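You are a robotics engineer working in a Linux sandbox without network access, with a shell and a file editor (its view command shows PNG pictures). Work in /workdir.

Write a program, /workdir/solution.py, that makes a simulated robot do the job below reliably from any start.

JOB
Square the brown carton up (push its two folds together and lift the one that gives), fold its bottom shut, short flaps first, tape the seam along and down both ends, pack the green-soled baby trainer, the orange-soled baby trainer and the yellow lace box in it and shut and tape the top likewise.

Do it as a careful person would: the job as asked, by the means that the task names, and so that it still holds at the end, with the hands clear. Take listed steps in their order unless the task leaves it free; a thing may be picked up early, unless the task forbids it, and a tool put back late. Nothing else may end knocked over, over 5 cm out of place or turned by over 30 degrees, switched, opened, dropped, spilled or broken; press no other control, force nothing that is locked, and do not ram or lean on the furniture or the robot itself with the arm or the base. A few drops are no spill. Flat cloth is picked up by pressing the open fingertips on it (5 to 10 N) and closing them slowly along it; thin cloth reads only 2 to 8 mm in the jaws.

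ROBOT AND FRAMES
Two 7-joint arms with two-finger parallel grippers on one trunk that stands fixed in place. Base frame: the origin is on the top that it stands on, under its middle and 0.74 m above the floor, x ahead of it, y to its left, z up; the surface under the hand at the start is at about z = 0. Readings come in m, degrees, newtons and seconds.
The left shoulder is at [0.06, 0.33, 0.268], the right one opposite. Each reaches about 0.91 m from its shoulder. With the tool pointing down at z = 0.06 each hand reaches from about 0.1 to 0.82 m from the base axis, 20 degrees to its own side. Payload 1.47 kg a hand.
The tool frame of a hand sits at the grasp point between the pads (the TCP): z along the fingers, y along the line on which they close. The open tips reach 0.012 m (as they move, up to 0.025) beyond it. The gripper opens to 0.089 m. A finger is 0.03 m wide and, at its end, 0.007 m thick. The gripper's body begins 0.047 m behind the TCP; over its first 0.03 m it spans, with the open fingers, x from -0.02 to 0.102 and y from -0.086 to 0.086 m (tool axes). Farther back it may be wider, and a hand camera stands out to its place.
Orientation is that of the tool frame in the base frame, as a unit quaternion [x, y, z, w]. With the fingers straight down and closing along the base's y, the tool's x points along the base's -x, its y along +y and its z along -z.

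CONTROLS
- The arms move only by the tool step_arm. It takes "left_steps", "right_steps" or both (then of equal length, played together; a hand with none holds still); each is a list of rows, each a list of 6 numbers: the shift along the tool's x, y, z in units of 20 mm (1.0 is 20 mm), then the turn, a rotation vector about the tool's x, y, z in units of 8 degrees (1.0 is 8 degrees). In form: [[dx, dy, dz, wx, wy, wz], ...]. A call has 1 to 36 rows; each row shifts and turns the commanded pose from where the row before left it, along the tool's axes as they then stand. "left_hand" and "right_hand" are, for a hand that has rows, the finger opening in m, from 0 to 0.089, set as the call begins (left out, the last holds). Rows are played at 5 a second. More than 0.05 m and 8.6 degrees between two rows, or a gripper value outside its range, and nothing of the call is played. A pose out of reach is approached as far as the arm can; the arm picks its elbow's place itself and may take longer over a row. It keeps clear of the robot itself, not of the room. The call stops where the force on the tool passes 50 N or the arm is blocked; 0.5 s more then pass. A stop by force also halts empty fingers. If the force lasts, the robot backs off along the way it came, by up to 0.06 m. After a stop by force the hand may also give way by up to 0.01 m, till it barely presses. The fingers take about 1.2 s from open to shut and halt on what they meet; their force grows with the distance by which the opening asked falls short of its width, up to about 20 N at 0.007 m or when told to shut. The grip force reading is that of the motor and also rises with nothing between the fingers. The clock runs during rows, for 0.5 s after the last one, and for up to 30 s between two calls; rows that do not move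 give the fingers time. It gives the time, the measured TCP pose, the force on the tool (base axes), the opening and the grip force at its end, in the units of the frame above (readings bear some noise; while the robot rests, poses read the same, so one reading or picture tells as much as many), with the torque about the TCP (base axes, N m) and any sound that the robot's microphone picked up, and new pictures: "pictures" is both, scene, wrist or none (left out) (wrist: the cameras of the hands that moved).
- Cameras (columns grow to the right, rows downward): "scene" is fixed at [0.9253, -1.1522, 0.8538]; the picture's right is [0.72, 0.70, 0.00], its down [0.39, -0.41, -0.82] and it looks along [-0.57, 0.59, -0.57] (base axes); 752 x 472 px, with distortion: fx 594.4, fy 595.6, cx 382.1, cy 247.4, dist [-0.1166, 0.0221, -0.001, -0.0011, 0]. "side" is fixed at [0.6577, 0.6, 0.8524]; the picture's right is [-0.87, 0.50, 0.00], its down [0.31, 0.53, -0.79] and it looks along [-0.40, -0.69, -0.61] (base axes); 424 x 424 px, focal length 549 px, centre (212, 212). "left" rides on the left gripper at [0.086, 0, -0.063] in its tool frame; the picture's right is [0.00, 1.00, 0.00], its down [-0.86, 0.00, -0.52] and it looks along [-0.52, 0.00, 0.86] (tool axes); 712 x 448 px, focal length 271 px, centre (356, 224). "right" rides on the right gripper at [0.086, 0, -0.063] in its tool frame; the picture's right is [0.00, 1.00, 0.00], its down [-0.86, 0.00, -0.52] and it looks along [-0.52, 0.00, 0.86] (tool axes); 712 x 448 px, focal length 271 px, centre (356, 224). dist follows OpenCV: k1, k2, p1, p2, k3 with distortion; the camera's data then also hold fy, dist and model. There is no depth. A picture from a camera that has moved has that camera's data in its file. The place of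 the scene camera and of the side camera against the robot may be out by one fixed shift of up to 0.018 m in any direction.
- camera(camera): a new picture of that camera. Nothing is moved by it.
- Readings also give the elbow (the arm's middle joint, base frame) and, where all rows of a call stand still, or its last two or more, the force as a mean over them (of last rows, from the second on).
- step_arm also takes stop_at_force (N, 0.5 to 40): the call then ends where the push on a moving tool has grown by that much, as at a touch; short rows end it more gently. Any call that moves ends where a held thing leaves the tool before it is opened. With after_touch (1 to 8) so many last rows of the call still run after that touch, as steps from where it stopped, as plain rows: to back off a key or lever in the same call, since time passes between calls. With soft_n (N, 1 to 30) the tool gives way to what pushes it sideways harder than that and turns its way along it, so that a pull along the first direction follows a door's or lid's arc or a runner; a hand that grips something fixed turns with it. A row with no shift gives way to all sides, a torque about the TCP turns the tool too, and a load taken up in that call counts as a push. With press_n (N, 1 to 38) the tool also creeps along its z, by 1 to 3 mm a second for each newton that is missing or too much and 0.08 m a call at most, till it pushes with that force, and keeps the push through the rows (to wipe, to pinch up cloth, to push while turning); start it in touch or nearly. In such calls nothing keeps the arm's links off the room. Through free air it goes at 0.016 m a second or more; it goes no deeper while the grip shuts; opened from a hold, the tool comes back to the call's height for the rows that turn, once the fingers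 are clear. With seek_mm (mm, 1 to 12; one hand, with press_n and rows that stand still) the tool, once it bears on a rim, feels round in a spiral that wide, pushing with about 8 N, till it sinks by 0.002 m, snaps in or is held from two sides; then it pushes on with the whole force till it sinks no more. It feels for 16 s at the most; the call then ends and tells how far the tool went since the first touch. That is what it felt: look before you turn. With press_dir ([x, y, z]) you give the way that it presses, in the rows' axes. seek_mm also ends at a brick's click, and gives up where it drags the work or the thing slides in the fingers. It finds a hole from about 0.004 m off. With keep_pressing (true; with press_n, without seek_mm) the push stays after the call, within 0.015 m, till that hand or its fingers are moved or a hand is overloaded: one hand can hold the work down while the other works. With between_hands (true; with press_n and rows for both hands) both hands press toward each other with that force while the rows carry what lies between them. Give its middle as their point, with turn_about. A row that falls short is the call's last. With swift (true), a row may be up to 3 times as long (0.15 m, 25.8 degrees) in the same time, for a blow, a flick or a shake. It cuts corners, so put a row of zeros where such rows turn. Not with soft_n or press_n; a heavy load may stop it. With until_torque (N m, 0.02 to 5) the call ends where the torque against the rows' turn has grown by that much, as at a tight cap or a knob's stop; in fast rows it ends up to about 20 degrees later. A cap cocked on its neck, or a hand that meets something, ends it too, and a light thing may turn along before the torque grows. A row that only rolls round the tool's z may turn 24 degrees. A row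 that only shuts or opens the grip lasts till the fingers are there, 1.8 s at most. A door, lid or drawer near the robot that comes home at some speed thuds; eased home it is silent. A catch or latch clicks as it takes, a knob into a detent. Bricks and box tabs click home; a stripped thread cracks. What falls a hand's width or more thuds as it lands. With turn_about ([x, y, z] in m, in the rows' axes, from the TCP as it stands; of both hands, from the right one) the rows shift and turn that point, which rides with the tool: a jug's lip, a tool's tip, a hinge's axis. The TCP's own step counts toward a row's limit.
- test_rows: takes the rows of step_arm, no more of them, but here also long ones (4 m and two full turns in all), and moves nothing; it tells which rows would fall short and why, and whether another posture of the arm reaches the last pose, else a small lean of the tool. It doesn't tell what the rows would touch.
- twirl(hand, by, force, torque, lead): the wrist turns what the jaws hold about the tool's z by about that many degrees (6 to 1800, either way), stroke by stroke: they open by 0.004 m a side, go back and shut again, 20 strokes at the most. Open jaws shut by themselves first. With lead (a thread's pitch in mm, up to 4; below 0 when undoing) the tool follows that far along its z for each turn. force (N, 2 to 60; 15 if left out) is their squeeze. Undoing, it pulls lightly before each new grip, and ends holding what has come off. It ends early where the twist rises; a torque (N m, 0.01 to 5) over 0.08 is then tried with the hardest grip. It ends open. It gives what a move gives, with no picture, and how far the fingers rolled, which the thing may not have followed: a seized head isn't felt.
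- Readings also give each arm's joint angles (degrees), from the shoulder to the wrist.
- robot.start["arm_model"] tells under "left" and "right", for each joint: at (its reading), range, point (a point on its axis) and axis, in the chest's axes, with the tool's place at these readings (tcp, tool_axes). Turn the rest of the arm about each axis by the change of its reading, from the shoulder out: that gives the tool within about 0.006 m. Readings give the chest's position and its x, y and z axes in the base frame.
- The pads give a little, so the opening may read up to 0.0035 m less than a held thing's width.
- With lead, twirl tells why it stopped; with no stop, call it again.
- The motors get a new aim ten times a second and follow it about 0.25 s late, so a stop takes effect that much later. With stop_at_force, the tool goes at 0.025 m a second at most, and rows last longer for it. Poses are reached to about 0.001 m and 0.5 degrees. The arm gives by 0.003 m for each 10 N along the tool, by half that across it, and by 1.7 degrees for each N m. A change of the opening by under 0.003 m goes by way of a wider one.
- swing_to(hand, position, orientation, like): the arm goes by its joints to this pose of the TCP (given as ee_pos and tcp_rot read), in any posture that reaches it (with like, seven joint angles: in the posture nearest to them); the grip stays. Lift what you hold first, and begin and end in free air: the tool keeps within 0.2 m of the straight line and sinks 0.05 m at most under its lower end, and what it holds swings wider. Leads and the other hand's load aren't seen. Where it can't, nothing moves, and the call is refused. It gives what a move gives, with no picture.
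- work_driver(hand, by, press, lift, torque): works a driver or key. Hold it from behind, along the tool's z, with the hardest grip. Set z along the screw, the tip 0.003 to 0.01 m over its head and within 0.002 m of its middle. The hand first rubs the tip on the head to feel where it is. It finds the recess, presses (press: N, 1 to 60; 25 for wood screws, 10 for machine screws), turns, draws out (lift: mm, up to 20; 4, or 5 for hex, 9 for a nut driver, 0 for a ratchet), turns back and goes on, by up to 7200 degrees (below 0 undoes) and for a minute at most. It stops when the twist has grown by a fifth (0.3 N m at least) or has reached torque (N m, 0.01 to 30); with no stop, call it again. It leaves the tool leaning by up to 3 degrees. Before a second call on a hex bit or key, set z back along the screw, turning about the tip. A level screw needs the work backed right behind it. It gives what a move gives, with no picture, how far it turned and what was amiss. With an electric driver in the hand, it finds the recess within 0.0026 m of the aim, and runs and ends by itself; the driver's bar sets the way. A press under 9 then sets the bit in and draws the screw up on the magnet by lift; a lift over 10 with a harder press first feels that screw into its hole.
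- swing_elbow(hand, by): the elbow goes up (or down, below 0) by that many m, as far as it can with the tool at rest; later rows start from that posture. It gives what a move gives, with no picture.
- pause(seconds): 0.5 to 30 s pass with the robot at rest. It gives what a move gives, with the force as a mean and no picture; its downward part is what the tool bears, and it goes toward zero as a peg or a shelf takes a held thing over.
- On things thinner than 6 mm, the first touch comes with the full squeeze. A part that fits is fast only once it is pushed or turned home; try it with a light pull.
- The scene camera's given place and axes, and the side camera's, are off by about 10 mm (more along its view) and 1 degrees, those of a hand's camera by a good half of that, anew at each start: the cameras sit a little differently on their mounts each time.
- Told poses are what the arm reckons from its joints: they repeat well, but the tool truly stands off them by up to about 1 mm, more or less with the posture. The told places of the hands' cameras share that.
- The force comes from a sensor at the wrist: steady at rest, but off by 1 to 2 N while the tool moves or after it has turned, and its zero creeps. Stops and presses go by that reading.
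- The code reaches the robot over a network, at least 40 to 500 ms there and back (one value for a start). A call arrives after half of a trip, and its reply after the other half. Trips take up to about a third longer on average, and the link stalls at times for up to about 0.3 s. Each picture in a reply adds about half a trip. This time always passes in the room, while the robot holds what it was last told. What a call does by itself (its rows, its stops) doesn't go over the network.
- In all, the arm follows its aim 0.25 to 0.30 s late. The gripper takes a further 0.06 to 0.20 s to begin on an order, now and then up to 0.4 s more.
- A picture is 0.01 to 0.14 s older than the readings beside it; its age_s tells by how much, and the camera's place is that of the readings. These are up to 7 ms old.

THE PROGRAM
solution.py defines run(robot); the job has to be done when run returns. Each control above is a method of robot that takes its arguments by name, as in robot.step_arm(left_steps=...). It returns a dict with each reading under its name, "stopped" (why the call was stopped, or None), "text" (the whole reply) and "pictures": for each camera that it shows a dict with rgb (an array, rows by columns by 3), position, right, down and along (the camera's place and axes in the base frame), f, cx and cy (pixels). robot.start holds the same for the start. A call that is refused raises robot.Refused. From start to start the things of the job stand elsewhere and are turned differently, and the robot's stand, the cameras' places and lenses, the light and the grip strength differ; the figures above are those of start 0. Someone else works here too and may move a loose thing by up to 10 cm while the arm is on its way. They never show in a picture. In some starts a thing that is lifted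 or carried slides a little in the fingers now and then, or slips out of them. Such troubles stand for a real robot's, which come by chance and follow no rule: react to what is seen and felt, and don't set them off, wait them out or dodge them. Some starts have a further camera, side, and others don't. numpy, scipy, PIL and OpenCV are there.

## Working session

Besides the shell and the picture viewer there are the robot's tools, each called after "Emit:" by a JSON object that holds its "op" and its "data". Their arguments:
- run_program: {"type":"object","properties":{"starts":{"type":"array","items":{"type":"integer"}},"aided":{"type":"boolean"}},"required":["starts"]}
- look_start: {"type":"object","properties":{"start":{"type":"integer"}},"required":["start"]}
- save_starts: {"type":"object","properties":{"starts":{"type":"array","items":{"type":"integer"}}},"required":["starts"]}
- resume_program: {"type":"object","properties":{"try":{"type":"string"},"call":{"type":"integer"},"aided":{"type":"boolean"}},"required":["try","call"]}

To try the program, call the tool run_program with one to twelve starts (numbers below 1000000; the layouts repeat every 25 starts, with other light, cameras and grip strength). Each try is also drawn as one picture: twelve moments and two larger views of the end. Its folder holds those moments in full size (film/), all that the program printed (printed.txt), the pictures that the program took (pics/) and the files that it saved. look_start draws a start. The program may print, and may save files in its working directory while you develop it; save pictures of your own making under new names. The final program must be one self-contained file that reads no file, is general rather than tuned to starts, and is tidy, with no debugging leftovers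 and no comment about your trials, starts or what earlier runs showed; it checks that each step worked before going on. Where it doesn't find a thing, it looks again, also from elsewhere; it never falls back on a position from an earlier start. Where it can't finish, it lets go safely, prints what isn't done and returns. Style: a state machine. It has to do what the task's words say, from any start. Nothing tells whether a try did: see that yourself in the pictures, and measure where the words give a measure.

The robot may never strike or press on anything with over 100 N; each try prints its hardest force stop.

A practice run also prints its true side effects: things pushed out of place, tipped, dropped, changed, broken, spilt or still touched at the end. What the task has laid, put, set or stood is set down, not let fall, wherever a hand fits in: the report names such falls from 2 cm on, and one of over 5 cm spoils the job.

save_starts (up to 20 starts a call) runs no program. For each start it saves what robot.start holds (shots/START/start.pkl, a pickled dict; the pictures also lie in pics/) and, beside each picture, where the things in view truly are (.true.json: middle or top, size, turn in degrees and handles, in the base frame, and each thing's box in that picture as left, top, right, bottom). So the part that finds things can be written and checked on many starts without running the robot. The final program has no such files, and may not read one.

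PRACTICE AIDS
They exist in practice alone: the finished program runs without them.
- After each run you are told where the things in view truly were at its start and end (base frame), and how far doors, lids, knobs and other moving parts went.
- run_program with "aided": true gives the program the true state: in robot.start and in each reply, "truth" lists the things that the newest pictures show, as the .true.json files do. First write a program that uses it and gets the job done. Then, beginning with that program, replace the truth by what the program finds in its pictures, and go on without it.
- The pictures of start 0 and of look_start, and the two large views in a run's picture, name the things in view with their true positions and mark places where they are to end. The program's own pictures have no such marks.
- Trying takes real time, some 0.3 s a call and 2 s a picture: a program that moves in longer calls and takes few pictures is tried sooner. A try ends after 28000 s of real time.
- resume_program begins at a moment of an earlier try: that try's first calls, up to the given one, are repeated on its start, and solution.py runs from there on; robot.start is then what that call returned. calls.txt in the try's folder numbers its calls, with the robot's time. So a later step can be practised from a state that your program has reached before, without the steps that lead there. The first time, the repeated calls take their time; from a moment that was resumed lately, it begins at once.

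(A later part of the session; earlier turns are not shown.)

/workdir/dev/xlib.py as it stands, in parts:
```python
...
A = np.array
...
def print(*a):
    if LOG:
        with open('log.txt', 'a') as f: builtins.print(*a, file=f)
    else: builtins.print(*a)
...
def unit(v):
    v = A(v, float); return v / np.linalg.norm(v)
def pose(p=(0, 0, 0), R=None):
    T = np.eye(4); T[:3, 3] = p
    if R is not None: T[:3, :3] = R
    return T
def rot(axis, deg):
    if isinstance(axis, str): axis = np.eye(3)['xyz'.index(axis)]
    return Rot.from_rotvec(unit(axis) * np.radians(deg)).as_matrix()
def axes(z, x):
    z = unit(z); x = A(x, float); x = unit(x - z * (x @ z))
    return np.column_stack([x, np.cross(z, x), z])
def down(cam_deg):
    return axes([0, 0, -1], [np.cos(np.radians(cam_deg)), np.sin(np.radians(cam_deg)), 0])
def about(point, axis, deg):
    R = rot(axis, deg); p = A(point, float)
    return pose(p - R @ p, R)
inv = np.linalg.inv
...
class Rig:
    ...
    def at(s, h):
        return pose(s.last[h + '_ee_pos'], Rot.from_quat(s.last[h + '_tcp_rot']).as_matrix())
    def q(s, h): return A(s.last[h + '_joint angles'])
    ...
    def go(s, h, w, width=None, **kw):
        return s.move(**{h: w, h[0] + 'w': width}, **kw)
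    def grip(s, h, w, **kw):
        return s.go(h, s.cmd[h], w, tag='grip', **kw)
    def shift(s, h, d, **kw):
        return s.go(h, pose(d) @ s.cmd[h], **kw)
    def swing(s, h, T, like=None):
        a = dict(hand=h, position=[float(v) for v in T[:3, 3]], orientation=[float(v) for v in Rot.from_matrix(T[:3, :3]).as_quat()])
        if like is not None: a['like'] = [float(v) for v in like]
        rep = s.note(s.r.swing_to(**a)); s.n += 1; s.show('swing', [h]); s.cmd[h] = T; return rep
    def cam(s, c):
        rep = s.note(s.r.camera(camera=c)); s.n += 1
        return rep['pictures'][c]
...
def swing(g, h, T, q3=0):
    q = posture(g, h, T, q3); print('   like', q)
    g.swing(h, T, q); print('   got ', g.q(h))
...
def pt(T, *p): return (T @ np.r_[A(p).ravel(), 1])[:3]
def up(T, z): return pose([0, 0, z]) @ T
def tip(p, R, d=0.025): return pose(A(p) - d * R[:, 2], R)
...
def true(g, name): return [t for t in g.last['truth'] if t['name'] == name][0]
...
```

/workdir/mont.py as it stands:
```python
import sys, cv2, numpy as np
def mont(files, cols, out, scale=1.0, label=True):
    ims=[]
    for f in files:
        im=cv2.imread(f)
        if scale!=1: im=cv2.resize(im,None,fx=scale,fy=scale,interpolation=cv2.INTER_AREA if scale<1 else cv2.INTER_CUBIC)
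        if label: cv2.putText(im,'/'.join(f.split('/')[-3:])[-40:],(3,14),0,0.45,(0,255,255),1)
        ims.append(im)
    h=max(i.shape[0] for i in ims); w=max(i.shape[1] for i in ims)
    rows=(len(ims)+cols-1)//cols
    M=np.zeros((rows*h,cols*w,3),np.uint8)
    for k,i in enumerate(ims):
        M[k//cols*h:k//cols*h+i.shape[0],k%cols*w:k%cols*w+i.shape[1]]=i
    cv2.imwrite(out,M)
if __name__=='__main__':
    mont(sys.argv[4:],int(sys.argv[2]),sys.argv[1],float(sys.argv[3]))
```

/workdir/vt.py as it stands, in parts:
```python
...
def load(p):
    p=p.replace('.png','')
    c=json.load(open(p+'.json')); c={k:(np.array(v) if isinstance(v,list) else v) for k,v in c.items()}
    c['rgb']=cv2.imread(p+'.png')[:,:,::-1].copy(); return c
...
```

```bash
cd /workdir && python3 -c "
import json
for t in json.load(open('shots/9/pics/000_scene.true.json'))['things']: print(t)
" | cut -c1-330; cat runs/015_start9/log.txt | cut -c1-250; ls pics | head -30
```

```text
{'name': 'brown carton', 'centre': [0.239, -0.058, 0.002], 'size': [0.22, 0.091, 0.004], 'yaw': -88.0, 'tilt': 0, 'foot_top_z': [0.0, 0.004], 'box': [297, 325, 354, 340]}
{'name': 'green-soled baby trainer', 'centre': [0.224, 0.294, 0.029], 'size': [0.053, 0.148, 0.058], 'yaw': -66.0, 'tilt': 0, 'foot_top_z': [0.0, 0.058]}
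{'name': 'brown carton inside', 'top': [0.199, -0.059, 0.079], 'size': [0.208, 0.138], 'yaw': -88.0}
{'name': 'orange-soled baby trainer', 'centre': [0.247, 0.154, 0.029], 'size': [0.053, 0.148, 0.058], 'yaw': 67.0, 'tilt': 0, 'foot_top_z': [0.0, 0.058], 'box': [251, 338, 306, 388]}
{'name': 'yellow lace box', 'centre': [0.06, 0.138, 0.013], 'size': [0.09, 0.04, 0.026], 'yaw': -124.0, 'tilt': 0, 'foot_top_z': [0.0, 0.026], 'box': [413, 373, 452, 390]}
{'name': 'leaflet', 'centre': [0.474, -0.144, 0.133], 'size': [0.42, 0.193, 0.265], 'yaw': -93.0, 'tilt': 0, 'foot_top_z': [0.0, 0.265], 'box': [99, 33, 333, 320]}
{'name': 'notebook', 'centre': [0.501, 0.295, 0.007], 'size': [0.155, 0.21, 0.013], 'yaw': -10.0, 'tilt': 0, 'foot_top_z': [0.0, 0.013], 'box': [73, 371, 179, 504]}
{'name': 'brown carton back top flap', 'centre': [0.327, -0.206, 0.011], 'handles': [[0.356, -0.205, 0.011]], 'moves': 'turns', 'axis': [-0.03, 1.0, 0.0], 'pivot': [0.289, -0.207, 0.011], 'now': 0.0, 'shut_open': [90.0, 0.0], 'box': [286, 172, 361, 255]}
{'name': 'brown carton front top flap', 'centre': [0.322, -0.056, 0.002], 'handles': [[0.352, -0.055, 0.002]], 'moves': 'turns', 'axis': [0.03, -1.0, 0.0], 'pivot': [0.284, -0.057, 0.002], 'now': 0.0, 'shut_open': [90.0, 0.0], 'box': [253, 247, 327, 326]}
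{'name': 'brown carton left top flap', 'centre': [0.318, -0.021, 0.008], 'handles': [[0.347, -0.02, 0.008]], 'moves': 'turns', 'axis': [-0.03, 1.0, -0.03], 'pivot': [0.279, -0.022, 0.008], 'now': 0.0, 'shut_open': [90.0, 0.0], 'box': [255, 249, 328, 325]}
{'name': 'brown carton right top flap', 'centre': [0.324, -0.241, 0.004], 'handles': [[0.354, -0.24, 0.004]], 'moves': 'turns', 'axis': [0.03, -1.0, 0.03], 'pivot': [0.286, -0.242, 0.004], 'now': -0.0, 'shut_open': [90.0, 0.0]}
{'name': 'brown carton back wall', 'centre': [0.243, -0.208, 0.011], 'moves': 'turns', 'axis': [-1.0, -0.03, 0.0], 'pivot': [0.246, -0.318, 0.009], 'now': 178.0, 'shut_open': [90.0, 0.0], 'box': [326, 177, 408, 266]}
{'name': 'brown carton left wall', 'centre': [0.238, -0.023, 0.008], 'moves': 'turns', 'axis': [-1.0, -0.03, 0.0], 'pivot': [0.24, -0.098, 0.009], 'now': 2.0, 'shut_open': [90.0, 0.0], 'box': [299, 256, 377, 338]}
{'name': 'brown carton right wall', 'centre': [0.244, -0.243, 0.004], 'moves': 'turns', 'axis': [-1.0, -0.03, 0.0], 'pivot': [0.242, -0.168, 0.004], 'now': 2.0, 'shut_open': [90.0, 0.0]}
{'name': 'brown carton back bottom flap', 'centre': [0.159, -0.21, 0.011], 'handles': [[0.13, -0.247, 0.011]], 'moves': 'turns', 'axis': [0.03, -1.0, 0.0], 'pivot': [0.197, -0.209, 0.011], 'now': 0.0, 'shut_open': [90.0, 0.0], 'box': [379, 186, 446, 274]}
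{'name': 'brown carton front bottom flap', 'centre': [0.155, -0.061, 0.002], 'handles': [[0.124, -0.026, 0.002]], 'moves': 'turns', 'axis': [-0.03, 1.0, 0.0], 'pivot': [0.193, -0.06, 0.002], 'now': 0.0, 'shut_open': [90.0, 0.0], 'box': [353, 249, 430, 349]}
[1]  t=25.8 | r p=[ 0.3    -0.4495  0.3303] F=[-0.4, -0.1, -0.4] M=[0.01, -0.05, 0.0] w=0.0887 g=0.1  
[2] grip t=27.7 | r p=[ 0.2996 -0.4497  0.3303] F=[-0.3, 0.3, -0.6] M=[-0.05, -0.03, 0.0] w=0.05 g=0.0  
   like [-59.0166 -44.7802 -11.3676 143.8887  -8.0887  80.4171 -78.7838]
[3] swing t=30.9 | r p=[ 0.1289 -0.5834  0.2838] F=[-1.0, 0.0, -0.3] M=[0.0, -0.13, 0.01] w=0.05 g=0.2  
   got  [-57.7 -44.8 -12.2 143.9  -8.8  80.5 -77.9]
[4]  t=33.9 | r p=[ 0.1285 -0.5828  0.0337] F=[-1.4, 0.1, -0.1] M=[-0.04, -0.18, 0.01] w=0.05 g=0.0  
[-56.6 -14.7 -22.3 170.6 -14.1  23.7 -78.3]
[5] grip t=35.5 | r p=[ 0.1286 -0.5831  0.0339] F=[-0.6, -0.3, 0.3] M=[0.01, -0.13, -0.09] w=0.0221 g=20.0  
[6]  t=43.5 | r p=[ 0.4192 -0.5162  0.2753] F=[-1.4, 0.3, -4.2] M=[-0.2, -0.02, 0.0] w=0.0221 g=20.1  
[7]  t=44.9 | r p=[ 0.4189 -0.5159  0.2754] F=[-1.1, 0.0, -4.0] M=[-0.15, 0.03, 0.01] w=0.0221 g=19.9  
{'name': 'red tape gun', 'centre': [0.46, -0.489, 0.154], 'size': [0.307, 0.125, 0.058], 'yaw': 11.0, 'tilt': 81, 'foot_top_z': [-0.003, 0.31], 'handles': [[0.45, -0.508, 0.246]]} [-39.3 -14.4  10.7 123.8   2.9  70.3 -42.9]
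[8]  t=47.5 | r p=[ 0.4185 -0.5162  0.3249] F=[-1.1, 0.5, -4.4] M=[-0.21, 0.02, 0.0] w=0.0221 g=20.3  
{'name': 'red tape gun', 'centre': [0.458, -0.489, 0.203], 'size': [0.307, 0.125, 0.058], 'yaw': 11.0, 'tilt': 82, 'foot_top_z': [0.046, 0.359], 'handles': [[0.45, -0.509, 0.295]]}
[9]  t=51.1 | l p=[0.2397 0.1    0.201 ] F=[-0.5, 0.9, -0.2] M=[-0.18, -0.19, 0.1] w=0.0884 g=0.1  
[10]  t=58.5 | l p=[0.2391 0.0305 0.0327] F=[-0.5, 0.7, 0.4] M=[-0.16, -0.18, 0.11] w=0.0884 g=0.0  
[11]  t=61.4 | l p=[0.2399 0.0299 0.0208] F=[-0.5, 0.5, 2.5] M=[-0.02, -0.03, -0.01] w=0.0887 g=0.7 STOP:stopped in row 11 (left hand): the force on the tool changed by as much as was asked; the commanded pose now lies on the row's line, as far along
[12]  t=63.8 | r p=[ 0.2493 -0.4089  0.4062] F=[-0.8, 0.2, -4.7] M=[-0.31, 0.06, -0.03] w=0.0221 g=19.5  
[-41.3 -40.6  -0.6 121.7  15.3 111.7 -37.6]
[13]  t=67.0 | r p=[ 0.2449 -0.2229  0.2866] F=[-0.5, 0.5, -4.4] M=[-0.44, 0.11, -0.02] w=0.0221 g=20.0  
[-35.4 -66.2  16.2 153.8  41.8 105.  -24.2]
[15]  t=70.4 | r p=[ 0.245  -0.2231  0.2718] F=[-0.2, -0.2, -2.5] M=[-0.2, 0.05, -0.02] w=0.0221 g=19.6 STOP:stopped in row 10 (right hand): the force on the tool changed by as much as was asked; the commanded pose now lies on the row's line, as far 
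[16]  t=72.2 | r p=[ 0.2448 -0.2237  0.2705] F=[0.1, -0.9, 2.6] M=[0.1, -0.01, 0.0] w=0.0221 g=20.3  
[17]  t=75.0 | r p=[ 0.2451 -0.2533  0.2699] F=[-0.5, 0.0, 0.7] M=[0.21, -0.01, 0.0] w=0.0221 g=19.9  
[19]  t=78.4 | r p=[ 0.245  -0.283   0.2696] F=[-0.2, 0.6, 0.7] M=[0.27, -0.02, 0.01] w=0.0221 g=19.6  
[21]  t=81.8 | r p=[ 0.2449 -0.3133  0.2699] F=[-0.5, 0.1, 0.5] M=[0.16, -0.04, -0.02] w=0.0221 g=20.2  
[23]  t=85.1 | r p=[ 0.2445 -0.3435  0.2698] F=[-0.4, 0.8, 0.3] M=[0.11, -0.03, -0.02] w=0.0221 g=19.7  
[25]  t=88.7 | r p=[ 0.2445 -0.3431  0.3095] F=[-0.3, 0.0, -3.9] M=[-0.39, 0.09, -0.03] w=0.0221 g=19.5  
```

View /workdir/runs/015_start9/film.png

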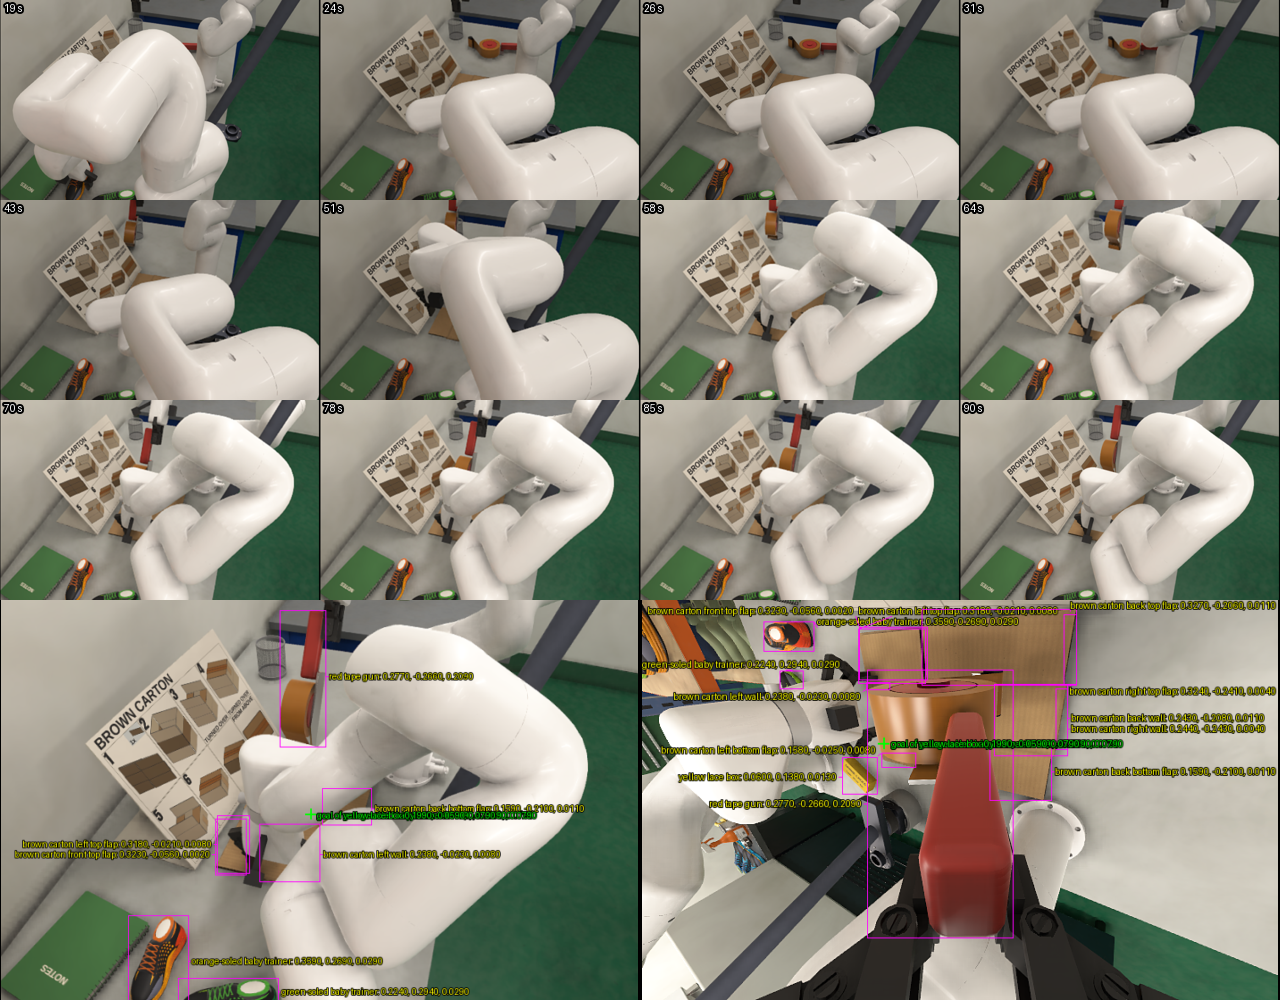

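```bash
cd /workdir && for r in 003 004 005 006 014; do echo $r $(ls runs/${r}_start9/pics/*.png | xargs -n1 basename | tr '\n' ' '); done; python3 mont.py tmp/m.png 5 0.4 $(ls runs/004_start9/pics/*.png runs/005_start9/pics/*.png | grep -v 000_ | head -25)
```

```text
003 000_left.png 000_right.png 000_scene.png 000_side.png 001_right.png 002_right.png 004_right.png 005_right.png 006_right.png 008_right.png 009_right.png
004 000_left.png 000_right.png 000_scene.png 000_side.png
005 000_left.png 000_right.png 000_scene.png 000_side.png 005_right.png 008_right.png 010_right.png 013_right.png
006 000_left.png 000_right.png 000_scene.png 000_side.png 016_right.png 019_scene.png 020_left.png 022_scene.png 024_scene.png 026_scene.png 027_left.png 029_scene.png 030_right.png 033_scene.png 034_side.png
014 120_side.png 121_side.png 122_left.png 136_right.png 139_right.png 142_side.png
```

View /workdir/tmp/m.png

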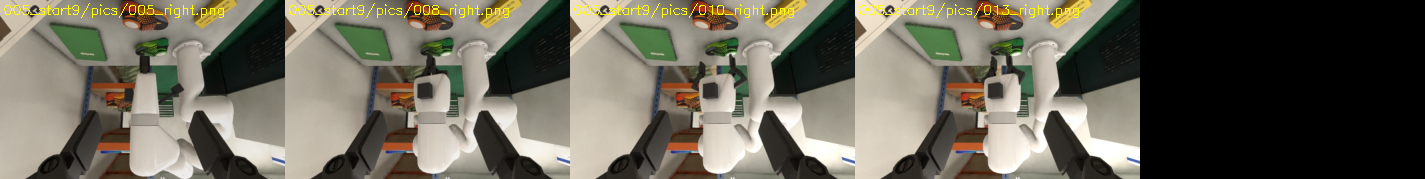

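```bash
cd /workdir && python3 mont.py tmp/m.png 2 1.0 runs/003_start9/pics/00{1,2,4,5,6,8}_right.png
```

```text
(no output)
```

View /workdir/tmp/m.png

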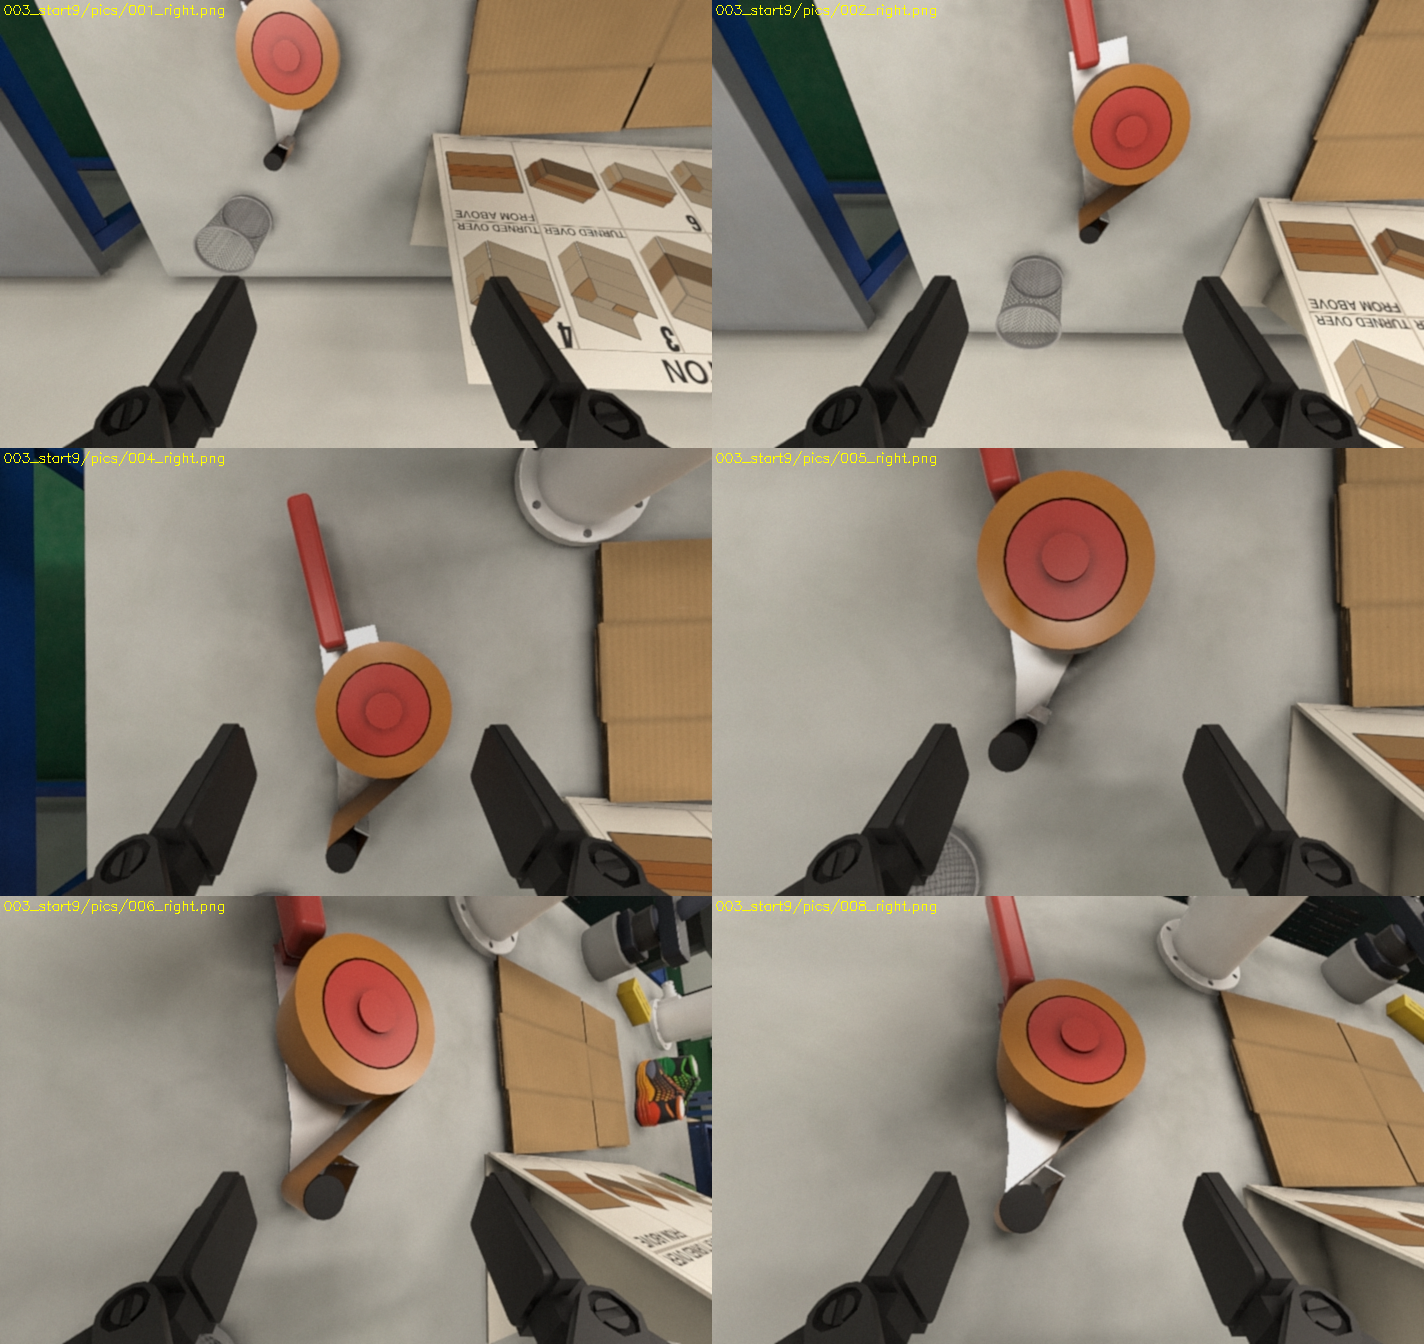

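```bash
cd /workdir && cat >> dev/xlib.py <<'EOF'
def gun_grip(gx=-0.112, beta=60, z=0.030):
    b = np.radians(beta); return pose([gx, -0.012, z], axes([np.sin(b), 0, -np.cos(b)], [np.cos(b), 0, np.sin(b)]))
def gun_at(roller, travel, lean):
    t = unit(travel); l = np.radians(lean); Z = A([0, 0, 1.0])
    x = -(np.sin(l) * t + np.cos(l) * Z); y = -np.cos(l) * t + np.sin(l) * Z
    return pose(roller, np.column_stack([x, y, np.cross(x, y)])) @ pose([-0.139, 0.044, -0.029])
def take2(g, G, H):
    g.grip('right', 0.05)
    swing(g, 'right', up(G @ H, 0.15))
    g.go('right', G @ H, hold=2); print(g.q('right'))
    g.grip('right', 0)
    g.go('right', [up(G @ about([0.151, 0, 0], 'y', a) @ H, 0.001) for a in range(5, 91, 5)], hold=3); print(true(g, 'red tape gun'), g.q('right'))
    g.shift('right', [0, 0, 0.05], step=0.01, hold=4); print(true(g, 'red tape gun'), pt(g.at('right') @ inv(H), 0, 0, 0.029))
def quiet(g):
    sh = g.show; g.show = lambda *a: sh(*a) if g.last['stopped'] or 'reach' in g.last['text'] or 'sound' in g.last['text'] or 'heard' in g.last['text'] else None
EOF
cat > dev/e8.py <<'EOF'
def run(robot):
    g = Rig(robot)
    G = pose([0.241, -0.545, 0], rot('z', 13)); H = gun_grip()
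    g.go('right', pose([0.3, -0.45, 0.33], down(180)), pictures='both')
    take2(g, G, H)
    L = tip([0.24, 0.035, 0.012], axes([0, -0.6, -0.8], [1, 0, 0]))
    g.go('left', [pose([0.24, 0.1, 0.2], down(0)), up(L, 0.15), up(L, 0.01)], 0)
    g.go('left', up(L, -0.01), step=0.002, stop_at_force=5)
    g.shift('left', [0, 0, -0.004])
    g.go('right', gun_at([0.25, -0.35, 0.15], [0, -1, 0], 10) @ H); print(g.q('right'))
    g.go('right', gun_at([0.245, -0.11, 0.035], [0, -1, 0], 10) @ H, hold=4, pictures='wrist'); print(g.q('right'))
    g.cam('left')
    g.shift('right', [0, 0, -0.03], step=0.002, stop_at_force=4)
    g.shift('right', [0, 0, -0.003], hold=4)
    g.shift('right', [0, 0, -0.003], hold=4); g.cam('left')
    for k in range(2):
        g.shift('right', [0, -0.03, 0], step=0.005, hold=3); g.cam('left')
    g.shift('right', [0, 0, 0.03], step=0.005, hold=3, pictures='wrist'); g.cam('left')
EOF
./mk e8
```

```text
(no output)
```

Emit:
{"op": "resume_program", "data": {"try": "006_start9", "call": 8, "aided": true}}

```text
start 9: the program ran to its end; ended at 73 s after 23 calls; force stops 0; side effects: pk carton left is still touched; pk gun is still touched; picture: runs/016_start9/film.png
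truly, at the start (base frame, m): brown carton middle [0.239, -0.058, 0.002], turned -88.0 degrees; green-soled baby trainer middle [0.224, 0.294, 0.029], turned -66.0 degrees; brown carton inside top [0.199, -0.059, 0.079], turned -88.0 degrees; orange-soled baby trainer middle [0.247, 0.154, 0.029], turned 67.0 degrees; yellow lace box middle [0.06, 0.138, 0.013], turned -124.0 degrees; leaflet middle [0.474, -0.144, 0.133], turned -93.0 degrees; notebook middle [0.501, 0.295, 0.007], turned -10.0 degrees; brown carton back top flap middle [0.327, -0.206, 0.011], turned to 0.0 degrees (shut 90.0, open 0.0); brown carton front top flap middle [0.322, -0.056, 0.002], turned to 0.0 degrees (shut 90.0, open 0.0); brown carton left top flap middle [0.318, -0.021, 0.008], turned to 0.0 degrees (shut 90.0, open 0.0); brown carton right top flap middle [0.324, -0.241, 0.004], turned to -0.0 degrees (shut 90.0, open 0.0); brown carton back wall middle [0.243, -0.208, 0.011], turned to 178.0 degrees (shut 90.0, open 0.0); brown carton left wall middle [0.238, -0.023, 0.008], turned to 2.0 degrees (shut 90.0, open 0.0); brown carton right wall middle [0.244, -0.243, 0.004], turned to 2.0 degrees (shut 90.0, open 0.0); brown carton back bottom flap middle [0.159, -0.21, 0.011], turned to 0.0 degrees (shut 90.0, open 0.0); brown carton front bottom flap middle [0.155, -0.061, 0.002], turned to 0.0 degrees (shut 90.0, open 0.0)
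truly, at the end (base frame, m): brown carton middle [0.239, -0.058, 0.002], turned -88.0 degrees; green-soled baby trainer middle [0.224, 0.294, 0.029], turned -66.0 degrees; brown carton inside top [0.199, -0.059, 0.079], turned -88.0 degrees; orange-soled baby trainer middle [0.359, 0.269, 0.029], turned 1.0 degrees; yellow lace box middle [0.06, 0.138, 0.013], turned -124.0 degrees; brown carton left wall middle [0.238, -0.023, 0.008], turned to 2.0 degrees (shut 90.0, open 0.0); brown carton left top flap middle [0.318, -0.021, 0.008], turned to 0.0 degrees (shut 90.0, open 0.0); brown carton left bottom flap middle [0.158, -0.025, 0.008], turned to 0.0 degrees (shut 90.0, open 0.0); brown carton front top flap middle [0.323, -0.056, 0.002], turned to 0.1 degrees (shut 90.0, open 0.0); red tape gun middle [0.245, -0.146, 0.197], turned 96.0 degrees; brown carton front bottom flap middle [0.155, -0.061, 0.002], turned to 0.0 degrees (shut 90.0, open 0.0); brown carton back wall middle [0.243, -0.208, 0.011], turned to 178.0 degrees (shut 90.0, open 0.0); brown carton back top flap middle [0.327, -0.206, 0.011], turned to 0.0 degrees (shut 90.0, open 0.0); brown carton back bottom flap middle [0.159, -0.211, 0.011], turned to 0.0 degrees (shut 90.0, open 0.0); brown carton right wall middle [0.244, -0.244, 0.004], turned to 2.0 degrees (shut 90.0, open 0.0); leaflet middle [0.474, -0.144, 0.133], turned -93.0 degrees
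truly, parts that move: brown carton back top flap turns from 90 (shut) to 0 (open) degrees: 0 at the start, 0 to 0 on the way, 0 at the end; brown carton front top flap turns from 90 (shut) to 0 (open) degrees: 0 at the start, 0 to 0.1 on the way, 0.1 at the end; brown carton left top flap turns from 90 (shut) to 0 (open) degrees: 0 at the start, 0 to 0 on the way, 0 at the end; brown carton right top flap turns from 90 (shut) to 0 (open) degrees: -0 at the start, -0 to -0 on the way, -0 at the end; brown carton back wall turns from 90 (shut) to 0 (open) degrees: 178 at the start, 178 to 178 on the way, 178 at the end; brown carton left wall turns from 90 (shut) to 0 (open) degrees: 2 at the start, 2 to 2 on the way, 2 at the end; brown carton right wall turns from 90 (shut) to 0 (open) degrees: 2 at the start, 2 to 2 on the way, 2 at the end; brown carton back bottom flap turns from 90 (shut) to 0 (open) degrees: 0 at the start, 0 to 0 on the way, 0 at the end
```

```bash
cd /workdir && ./last 0.7 3
```

```text
runs/016_start9
[1]  t=25.8 | r p=[ 0.2997 -0.4504  0.3296] F=[-0.1, -0.1, -0.5] M=[0.01, -0.01, 0.0] w=0.0887 g=0.1  
[2] grip t=27.7 | r p=[ 0.2996 -0.4501  0.3299] F=[-0.3, 0.3, -0.4] M=[-0.04, -0.04, 0.0] w=0.05 g=0.0  
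   like [ -99.9319  -11.9693  -13.4908  150.5572   42.5208   86.2038 -146.3921]
[3] swing t=31.6 | r p=[ 0.1346 -0.5821  0.18  ] F=[-1.9, 1.2, 0.1] M=[-0.13, -0.11, -0.18] w=0.05 g=0.2  
   got  [ -96.3  -12.1  -17.1  150.6   42.2   85.7 -146. ]
[4]  t=33.9 | r p=[ 0.1345 -0.5813  0.0297] F=[-1.9, 0.7, -0.3] M=[-0.08, -0.16, -0.12] w=0.05 g=0.0  
[ -93.2   18.3  -16.4  148.5   54.7   72.  -170.4]
[5] grip t=35.5 | r p=[ 0.1344 -0.5816  0.0298] F=[-1.7, 0.6, -0.2] M=[-0.05, -0.13, -0.16] w=0.0221 g=19.7  
[6]  t=40.5 | r p=[ 0.4207 -0.5162  0.2655] F=[-0.8, -0.3, -0.8] M=[-0.1, -0.15, -0.03] w=0.0221 g=19.9  
{'name': 'red tape gun', 'centre': [0.415, -0.501, 0.153], 'size': [0.307, 0.125, 0.058], 'yaw': -133.0, 'tilt': 91, 'foot_top_z': [-0.001, 0.308], 'handles': [[0.42, -0.516, 0.247]]} [-131.9  -20.   104.   103.1   -0.3   93.8  -4
[7]  t=43.1 | r p=[ 0.4207 -0.5163  0.3146] F=[-0.7, 0.0, -4.6] M=[-0.09, -0.07, 0.01] w=0.0221 g=20.0  
{'name': 'red tape gun', 'centre': [0.414, -0.501, 0.202], 'size': [0.307, 0.125, 0.058], 'yaw': -150.0, 'tilt': 91, 'foot_top_z': [0.048, 0.357], 'handles': [[0.42, -0.516, 0.296]]} [ 0.4175 -0.5046  0.2026]
[8]  t=47.1 | l p=[0.2402 0.0498 0.0418] F=[-1.1, 1.2, 0.2] M=[-0.17, -0.28, 0.26] w=0.0 g=15.5  
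[9]  t=49.8 | l p=[0.2404 0.0495 0.0303] F=[0.1, 0.2, 2.9] M=[0.04, 0.05, -0.05] w=0.0 g=15.5 STOP:stopped in row 9 (left hand): the force on the tool changed by as much as was asked; the commanded pose now lies on the row's line,
[10]  t=50.8 | l p=[0.2403 0.0493 0.0292] F=[-0.9, 2.5, 10.2] M=[0.0, 0.02, -0.02] w=0.0 g=15.2  
[11]  t=53.4 | r p=[ 0.2514 -0.3622  0.4032] F=[-0.5, 0.2, -4.1] M=[-0.22, -0.04, 0.01] w=0.0221 g=20.1  
[-132.3   38.1  141.1  111.9   -5.3  125.7   16. ]
[12]  t=56.8 | r p=[ 0.2474 -0.1224  0.2884] F=[-0.7, 0.3, -4.3] M=[-0.21, -0.07, 0.01] w=0.0221 g=20.1  
[-117.2   26.9  151.5  131.5   13.2   91.    34.5]
[14]  t=59.6 | r p=[ 0.2471 -0.1216  0.2804] F=[0.5, 0.1, -2.3] M=[-0.18, 0.0, 0.02] w=0.0221 g=20.4 STOP:stopped in row 7 (right hand): the force on the tool changed by as much as was asked; the commanded pose now lies on the row
[15]  t=61.5 | r p=[ 0.2476 -0.1215  0.2802] F=[-0.4, -0.8, 4.2] M=[-0.24, 0.03, -0.01] w=0.0221 g=19.6  
[16]  t=63.3 | r p=[ 0.249  -0.1211  0.2801] F=[-0.7, -1.3, 10.0] M=[-0.18, 0.15, -0.03] w=0.0221 g=19.6  
[18]  t=66.5 | r p=[ 0.2489 -0.151   0.2799] F=[-0.1, 1.0, 6.8] M=[0.29, -0.11, 0.01] w=0.0221 g=20.1  
[20]  t=69.5 | r p=[ 0.2491 -0.181   0.2798] F=[-0.2, 1.2, 8.0] M=[0.31, -0.17, 0.01] w=0.0221 g=20.1  
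[22]  t=72.8 | r p=[ 0.2477 -0.1821  0.3048] F=[0.0, -0.4, -3.7] M=[-0.15, -0.05, -0.03] w=0.0221 g=19.8  
```

View /workdir/tmp/m.png

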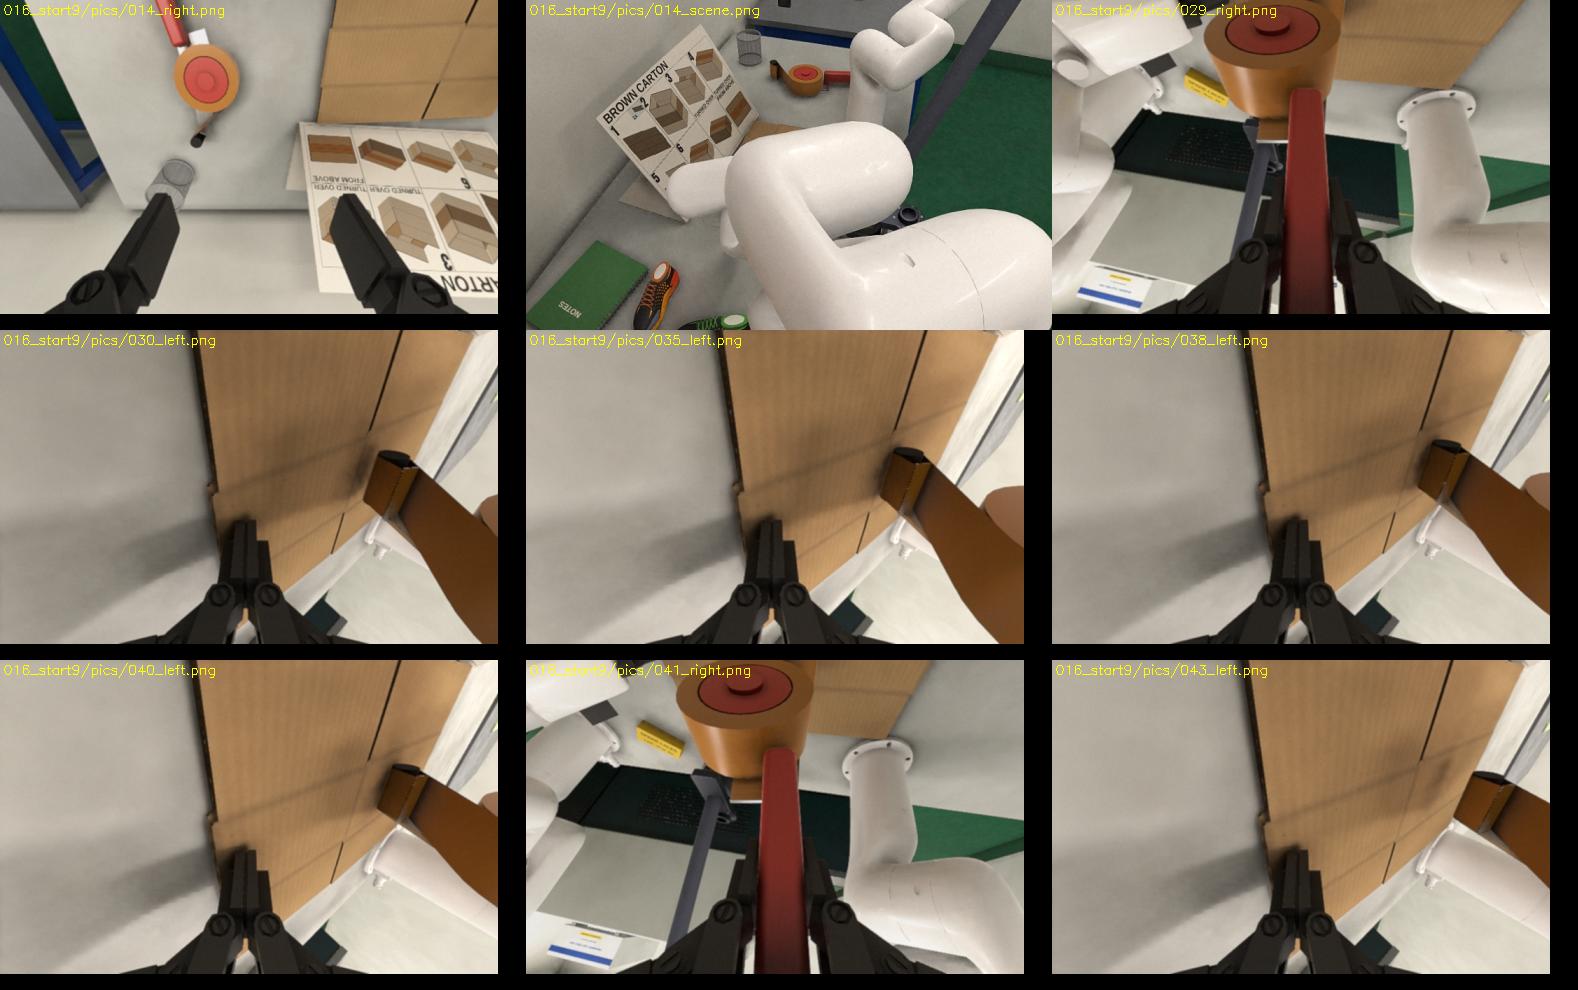

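```bash
cd /workdir && tail -3 runs/016_start9/calls.txt; cat > dev/e9.py <<'EOF'
def run(robot):
    g = Rig(robot); H = gun_grip(); sh = g.show; g.show = lambda *a: sh(*a) if a[0] or 'reach' in g.last['text'] else None
    def test(p, t, lean):
        g.go('right', gun_at(A(p) + [0, 0, 0.03], t, lean) @ H)
        g.go('right', gun_at(p, t, lean) @ H, hold=2); print(lean, g.q('right'))
        g.shift('right', [0, 0, -0.03], step=0.002, stop_at_force=4)
        g.shift('right', [0, 0, -0.004], hold=8, tag='press')
        g.shift('right', 0.04 * A(t), step=0.004, hold=3, tag='drag'); g.cam('left')
        g.shift('right', [0, 0, 0.03], step=0.005, hold=3, tag='up'); g.cam('left')
    for lean in (50, -20, -38):
        test([0.245, -0.13 if lean > 0 else -0.25, 0.035], [0, -1, 0], lean)
    g.shift('left', [0, 0.05, 0.05])
    g.go('left', tip([0.25, 0.13, 0.09], axes([0, -0.5, -0.8], [1, 0, 0])))
    g.go('right', gun_at([0.245, -0.2, 0.1], [0, -1, 0], 10) @ H)
    g.go('right', gun_at([0.245, -0.1, 0.1], [-1, 0, 0], 5) @ H)
    test([0.235, -0.023, 0.035], [-1, 0, 0], 10)
EOF
./mk e9
```

```text
29 69.8 s camera
30 72.8 s step_arm
31 73.2 s camera
```

Emit:
{"op": "resume_program", "data": {"try": "016_start9", "call": 30, "aided": true}}

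```text
start 9: the program ran to its end; ended at 145 s after 36 calls; force stops 0; side effects: pk gun is still touched; picture: runs/017_start9/film.png
truly, at the start (base frame, m): brown carton middle [0.239, -0.058, 0.002], turned -88.0 degrees; green-soled baby trainer middle [0.224, 0.294, 0.029], turned -66.0 degrees; brown carton inside top [0.199, -0.059, 0.079], turned -88.0 degrees; orange-soled baby trainer middle [0.247, 0.154, 0.029], turned 67.0 degrees; yellow lace box middle [0.06, 0.138, 0.013], turned -124.0 degrees; leaflet middle [0.474, -0.144, 0.133], turned -93.0 degrees; notebook middle [0.501, 0.295, 0.007], turned -10.0 degrees; brown carton back top flap middle [0.327, -0.206, 0.011], turned to 0.0 degrees (shut 90.0, open 0.0); brown carton front top flap middle [0.322, -0.056, 0.002], turned to 0.0 degrees (shut 90.0, open 0.0); brown carton left top flap middle [0.318, -0.021, 0.008], turned to 0.0 degrees (shut 90.0, open 0.0); brown carton right top flap middle [0.324, -0.241, 0.004], turned to -0.0 degrees (shut 90.0, open 0.0); brown carton back wall middle [0.243, -0.208, 0.011], turned to 178.0 degrees (shut 90.0, open 0.0); brown carton left wall middle [0.238, -0.023, 0.008], turned to 2.0 degrees (shut 90.0, open 0.0); brown carton right wall middle [0.244, -0.243, 0.004], turned to 2.0 degrees (shut 90.0, open 0.0); brown carton back bottom flap middle [0.159, -0.21, 0.011], turned to 0.0 degrees (shut 90.0, open 0.0); brown carton front bottom flap middle [0.155, -0.061, 0.002], turned to 0.0 degrees (shut 90.0, open 0.0)
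truly, at the end (base frame, m): brown carton middle [0.239, -0.059, 0.002], turned -88.0 degrees; green-soled baby trainer middle [0.224, 0.294, 0.029], turned -66.0 degrees; orange-soled baby trainer middle [0.359, 0.269, 0.029], turned 1.0 degrees; yellow lace box middle [0.06, 0.138, 0.013], turned -124.0 degrees; red tape gun middle [0.218, -0.02, 0.195], turned 17.0 degrees; brown carton left wall middle [0.238, -0.023, 0.008], turned to 2.0 degrees (shut 90.0, open 0.0); brown carton left top flap middle [0.318, -0.021, 0.008], turned to 0.0 degrees (shut 90.0, open 0.0); brown carton left bottom flap middle [0.158, -0.026, 0.008], turned to 0.0 degrees (shut 90.0, open 0.0); brown carton front top flap middle [0.323, -0.056, 0.002], turned to 0.1 degrees (shut 90.0, open 0.0); brown carton front bottom flap middle [0.155, -0.061, 0.002], turned to 0.0 degrees (shut 90.0, open 0.0); brown carton back wall middle [0.243, -0.208, 0.011], turned to 178.0 degrees (shut 90.0, open 0.0); notebook middle [0.501, 0.295, 0.007], turned -10.0 degrees; brown carton back top flap middle [0.327, -0.206, 0.011], turned to 0.0 degrees (shut 90.0, open 0.0); leaflet middle [0.474, -0.144, 0.133], turned -93.0 degrees; brown carton back bottom flap middle [0.159, -0.211, 0.011], turned to 0.0 degrees (shut 90.0, open 0.0); brown carton right wall middle [0.244, -0.244, 0.004], turned to 2.0 degrees (shut 90.0, open 0.0)
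truly, parts that move: brown carton back top flap turns from 90 (shut) to 0 (open) degrees: 0 at the start, 0 to 0 on the way, 0 at the end; brown carton front top flap turns from 90 (shut) to 0 (open) degrees: 0 at the start, 0 to 0.1 on the way, 0.1 at the end; brown carton left top flap turns from 90 (shut) to 0 (open) degrees: 0 at the start, 0 to 0 on the way, 0 at the end; brown carton right top flap turns from 90 (shut) to 0 (open) degrees: -0 at the start, -0 to -0 on the way, -0 at the end; brown carton back wall turns from 90 (shut) to 0 (open) degrees: 178 at the start, 178 to 178 on the way, 178 at the end; brown carton left wall turns from 90 (shut) to 0 (open) degrees: 2 at the start, 2 to 2 on the way, 2 at the end; brown carton right wall turns from 90 (shut) to 0 (open) degrees: 2 at the start, 2 to 2 on the way, 2 at the end; brown carton back bottom flap turns from 90 (shut) to 0 (open) degrees: 0 at the start, 0 to 0 on the way, 0 at the end
```

```bash
cd /workdir && ./last 0.55 4
```

```text
runs/017_start9
50 [-127.9   52.7  110.5  145.5   -0.8   93.7   -4.7]
[4] press t=81.4 | r p=[ 0.2462 -0.3026  0.2083] F=[0.2, -0.7, 1.2] M=[0.34, -0.07, -0.04] w=0.0221 g=20.0  
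[5] drag t=84.9 | r p=[ 0.2458 -0.3419  0.2088] F=[0.1, 0.5, 0.9] M=[0.61, 0.0, 0.03] w=0.0221 g=20.1  
[7] up t=87.9 | r p=[ 0.2458 -0.3413  0.2378] F=[0.6, -0.4, -4.2] M=[-0.44, 0.04, 0.02] w=0.0221 g=19.4  
-20 [-106.2   10.4  149.4  122.4    2.8  101.9   50.9]
[12] press t=97.8 | r p=[ 0.2463 -0.1326  0.2435] F=[0.2, 0.7, 2.8] M=[-0.53, -0.04, -0.01] w=0.0221 g=19.7  
[13] drag t=101.4 | r p=[ 0.2467 -0.1729  0.2425] F=[0.2, 1.0, 2.0] M=[-0.63, -0.01, 0.02] w=0.0221 g=20.2  
[15] up t=104.6 | r p=[ 0.2458 -0.1735  0.2705] F=[0.0, -0.1, -4.5] M=[0.12, 0.01, -0.01] w=0.0221 g=20.2  
-38 [-98.4 -13.7 147.2 108.7   7.6 106.7  55.6]
[20] press t=113.5 | r p=[ 0.2455 -0.0708  0.1979] F=[-0.1, 0.3, 0.6] M=[-0.6, -0.03, 0.0] w=0.0221 g=19.6  
[21] drag t=117.1 | r p=[ 0.2453 -0.1107  0.1975] F=[0.1, 0.9, 1.4] M=[-0.71, -0.02, 0.0] w=0.0221 g=20.3  
[23] up t=120.1 | r p=[ 0.2456 -0.111   0.2268] F=[-0.2, 0.5, -4.7] M=[0.18, 0.0, 0.04] w=0.0221 g=19.6  
[26]  t=122.9 | l p=[0.2418 0.1071 0.0867] F=[0.3, -0.1, 0.1] M=[0.03, 0.04, -0.04] w=0.0 g=15.4  left hand out of reach, approached as far as the arm can: row 1 (row 1: the arm would meet the robot's body; short by 0.018 m and 2.
10 [-112.2   52.5  171.   159.5    0.3   41.   147.5]
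[32] press t=137.8 | r p=[ 0.2236 -0.0248  0.2768] F=[-0.3, -0.2, 3.3] M=[-0.1, 0.21, 0.0] w=0.0221 g=20.0  
[33] drag t=141.4 | r p=[ 0.1831 -0.0252  0.2766] F=[1.2, 0.6, 3.4] M=[-0.04, 0.02, 0.04] w=0.0221 g=19.4  
[35] up t=144.6 | r p=[ 0.1825 -0.0253  0.3018] F=[0.4, 0.4, -3.8] M=[-0.1, 0.23, 0.02] w=0.0221 g=19.6  
```

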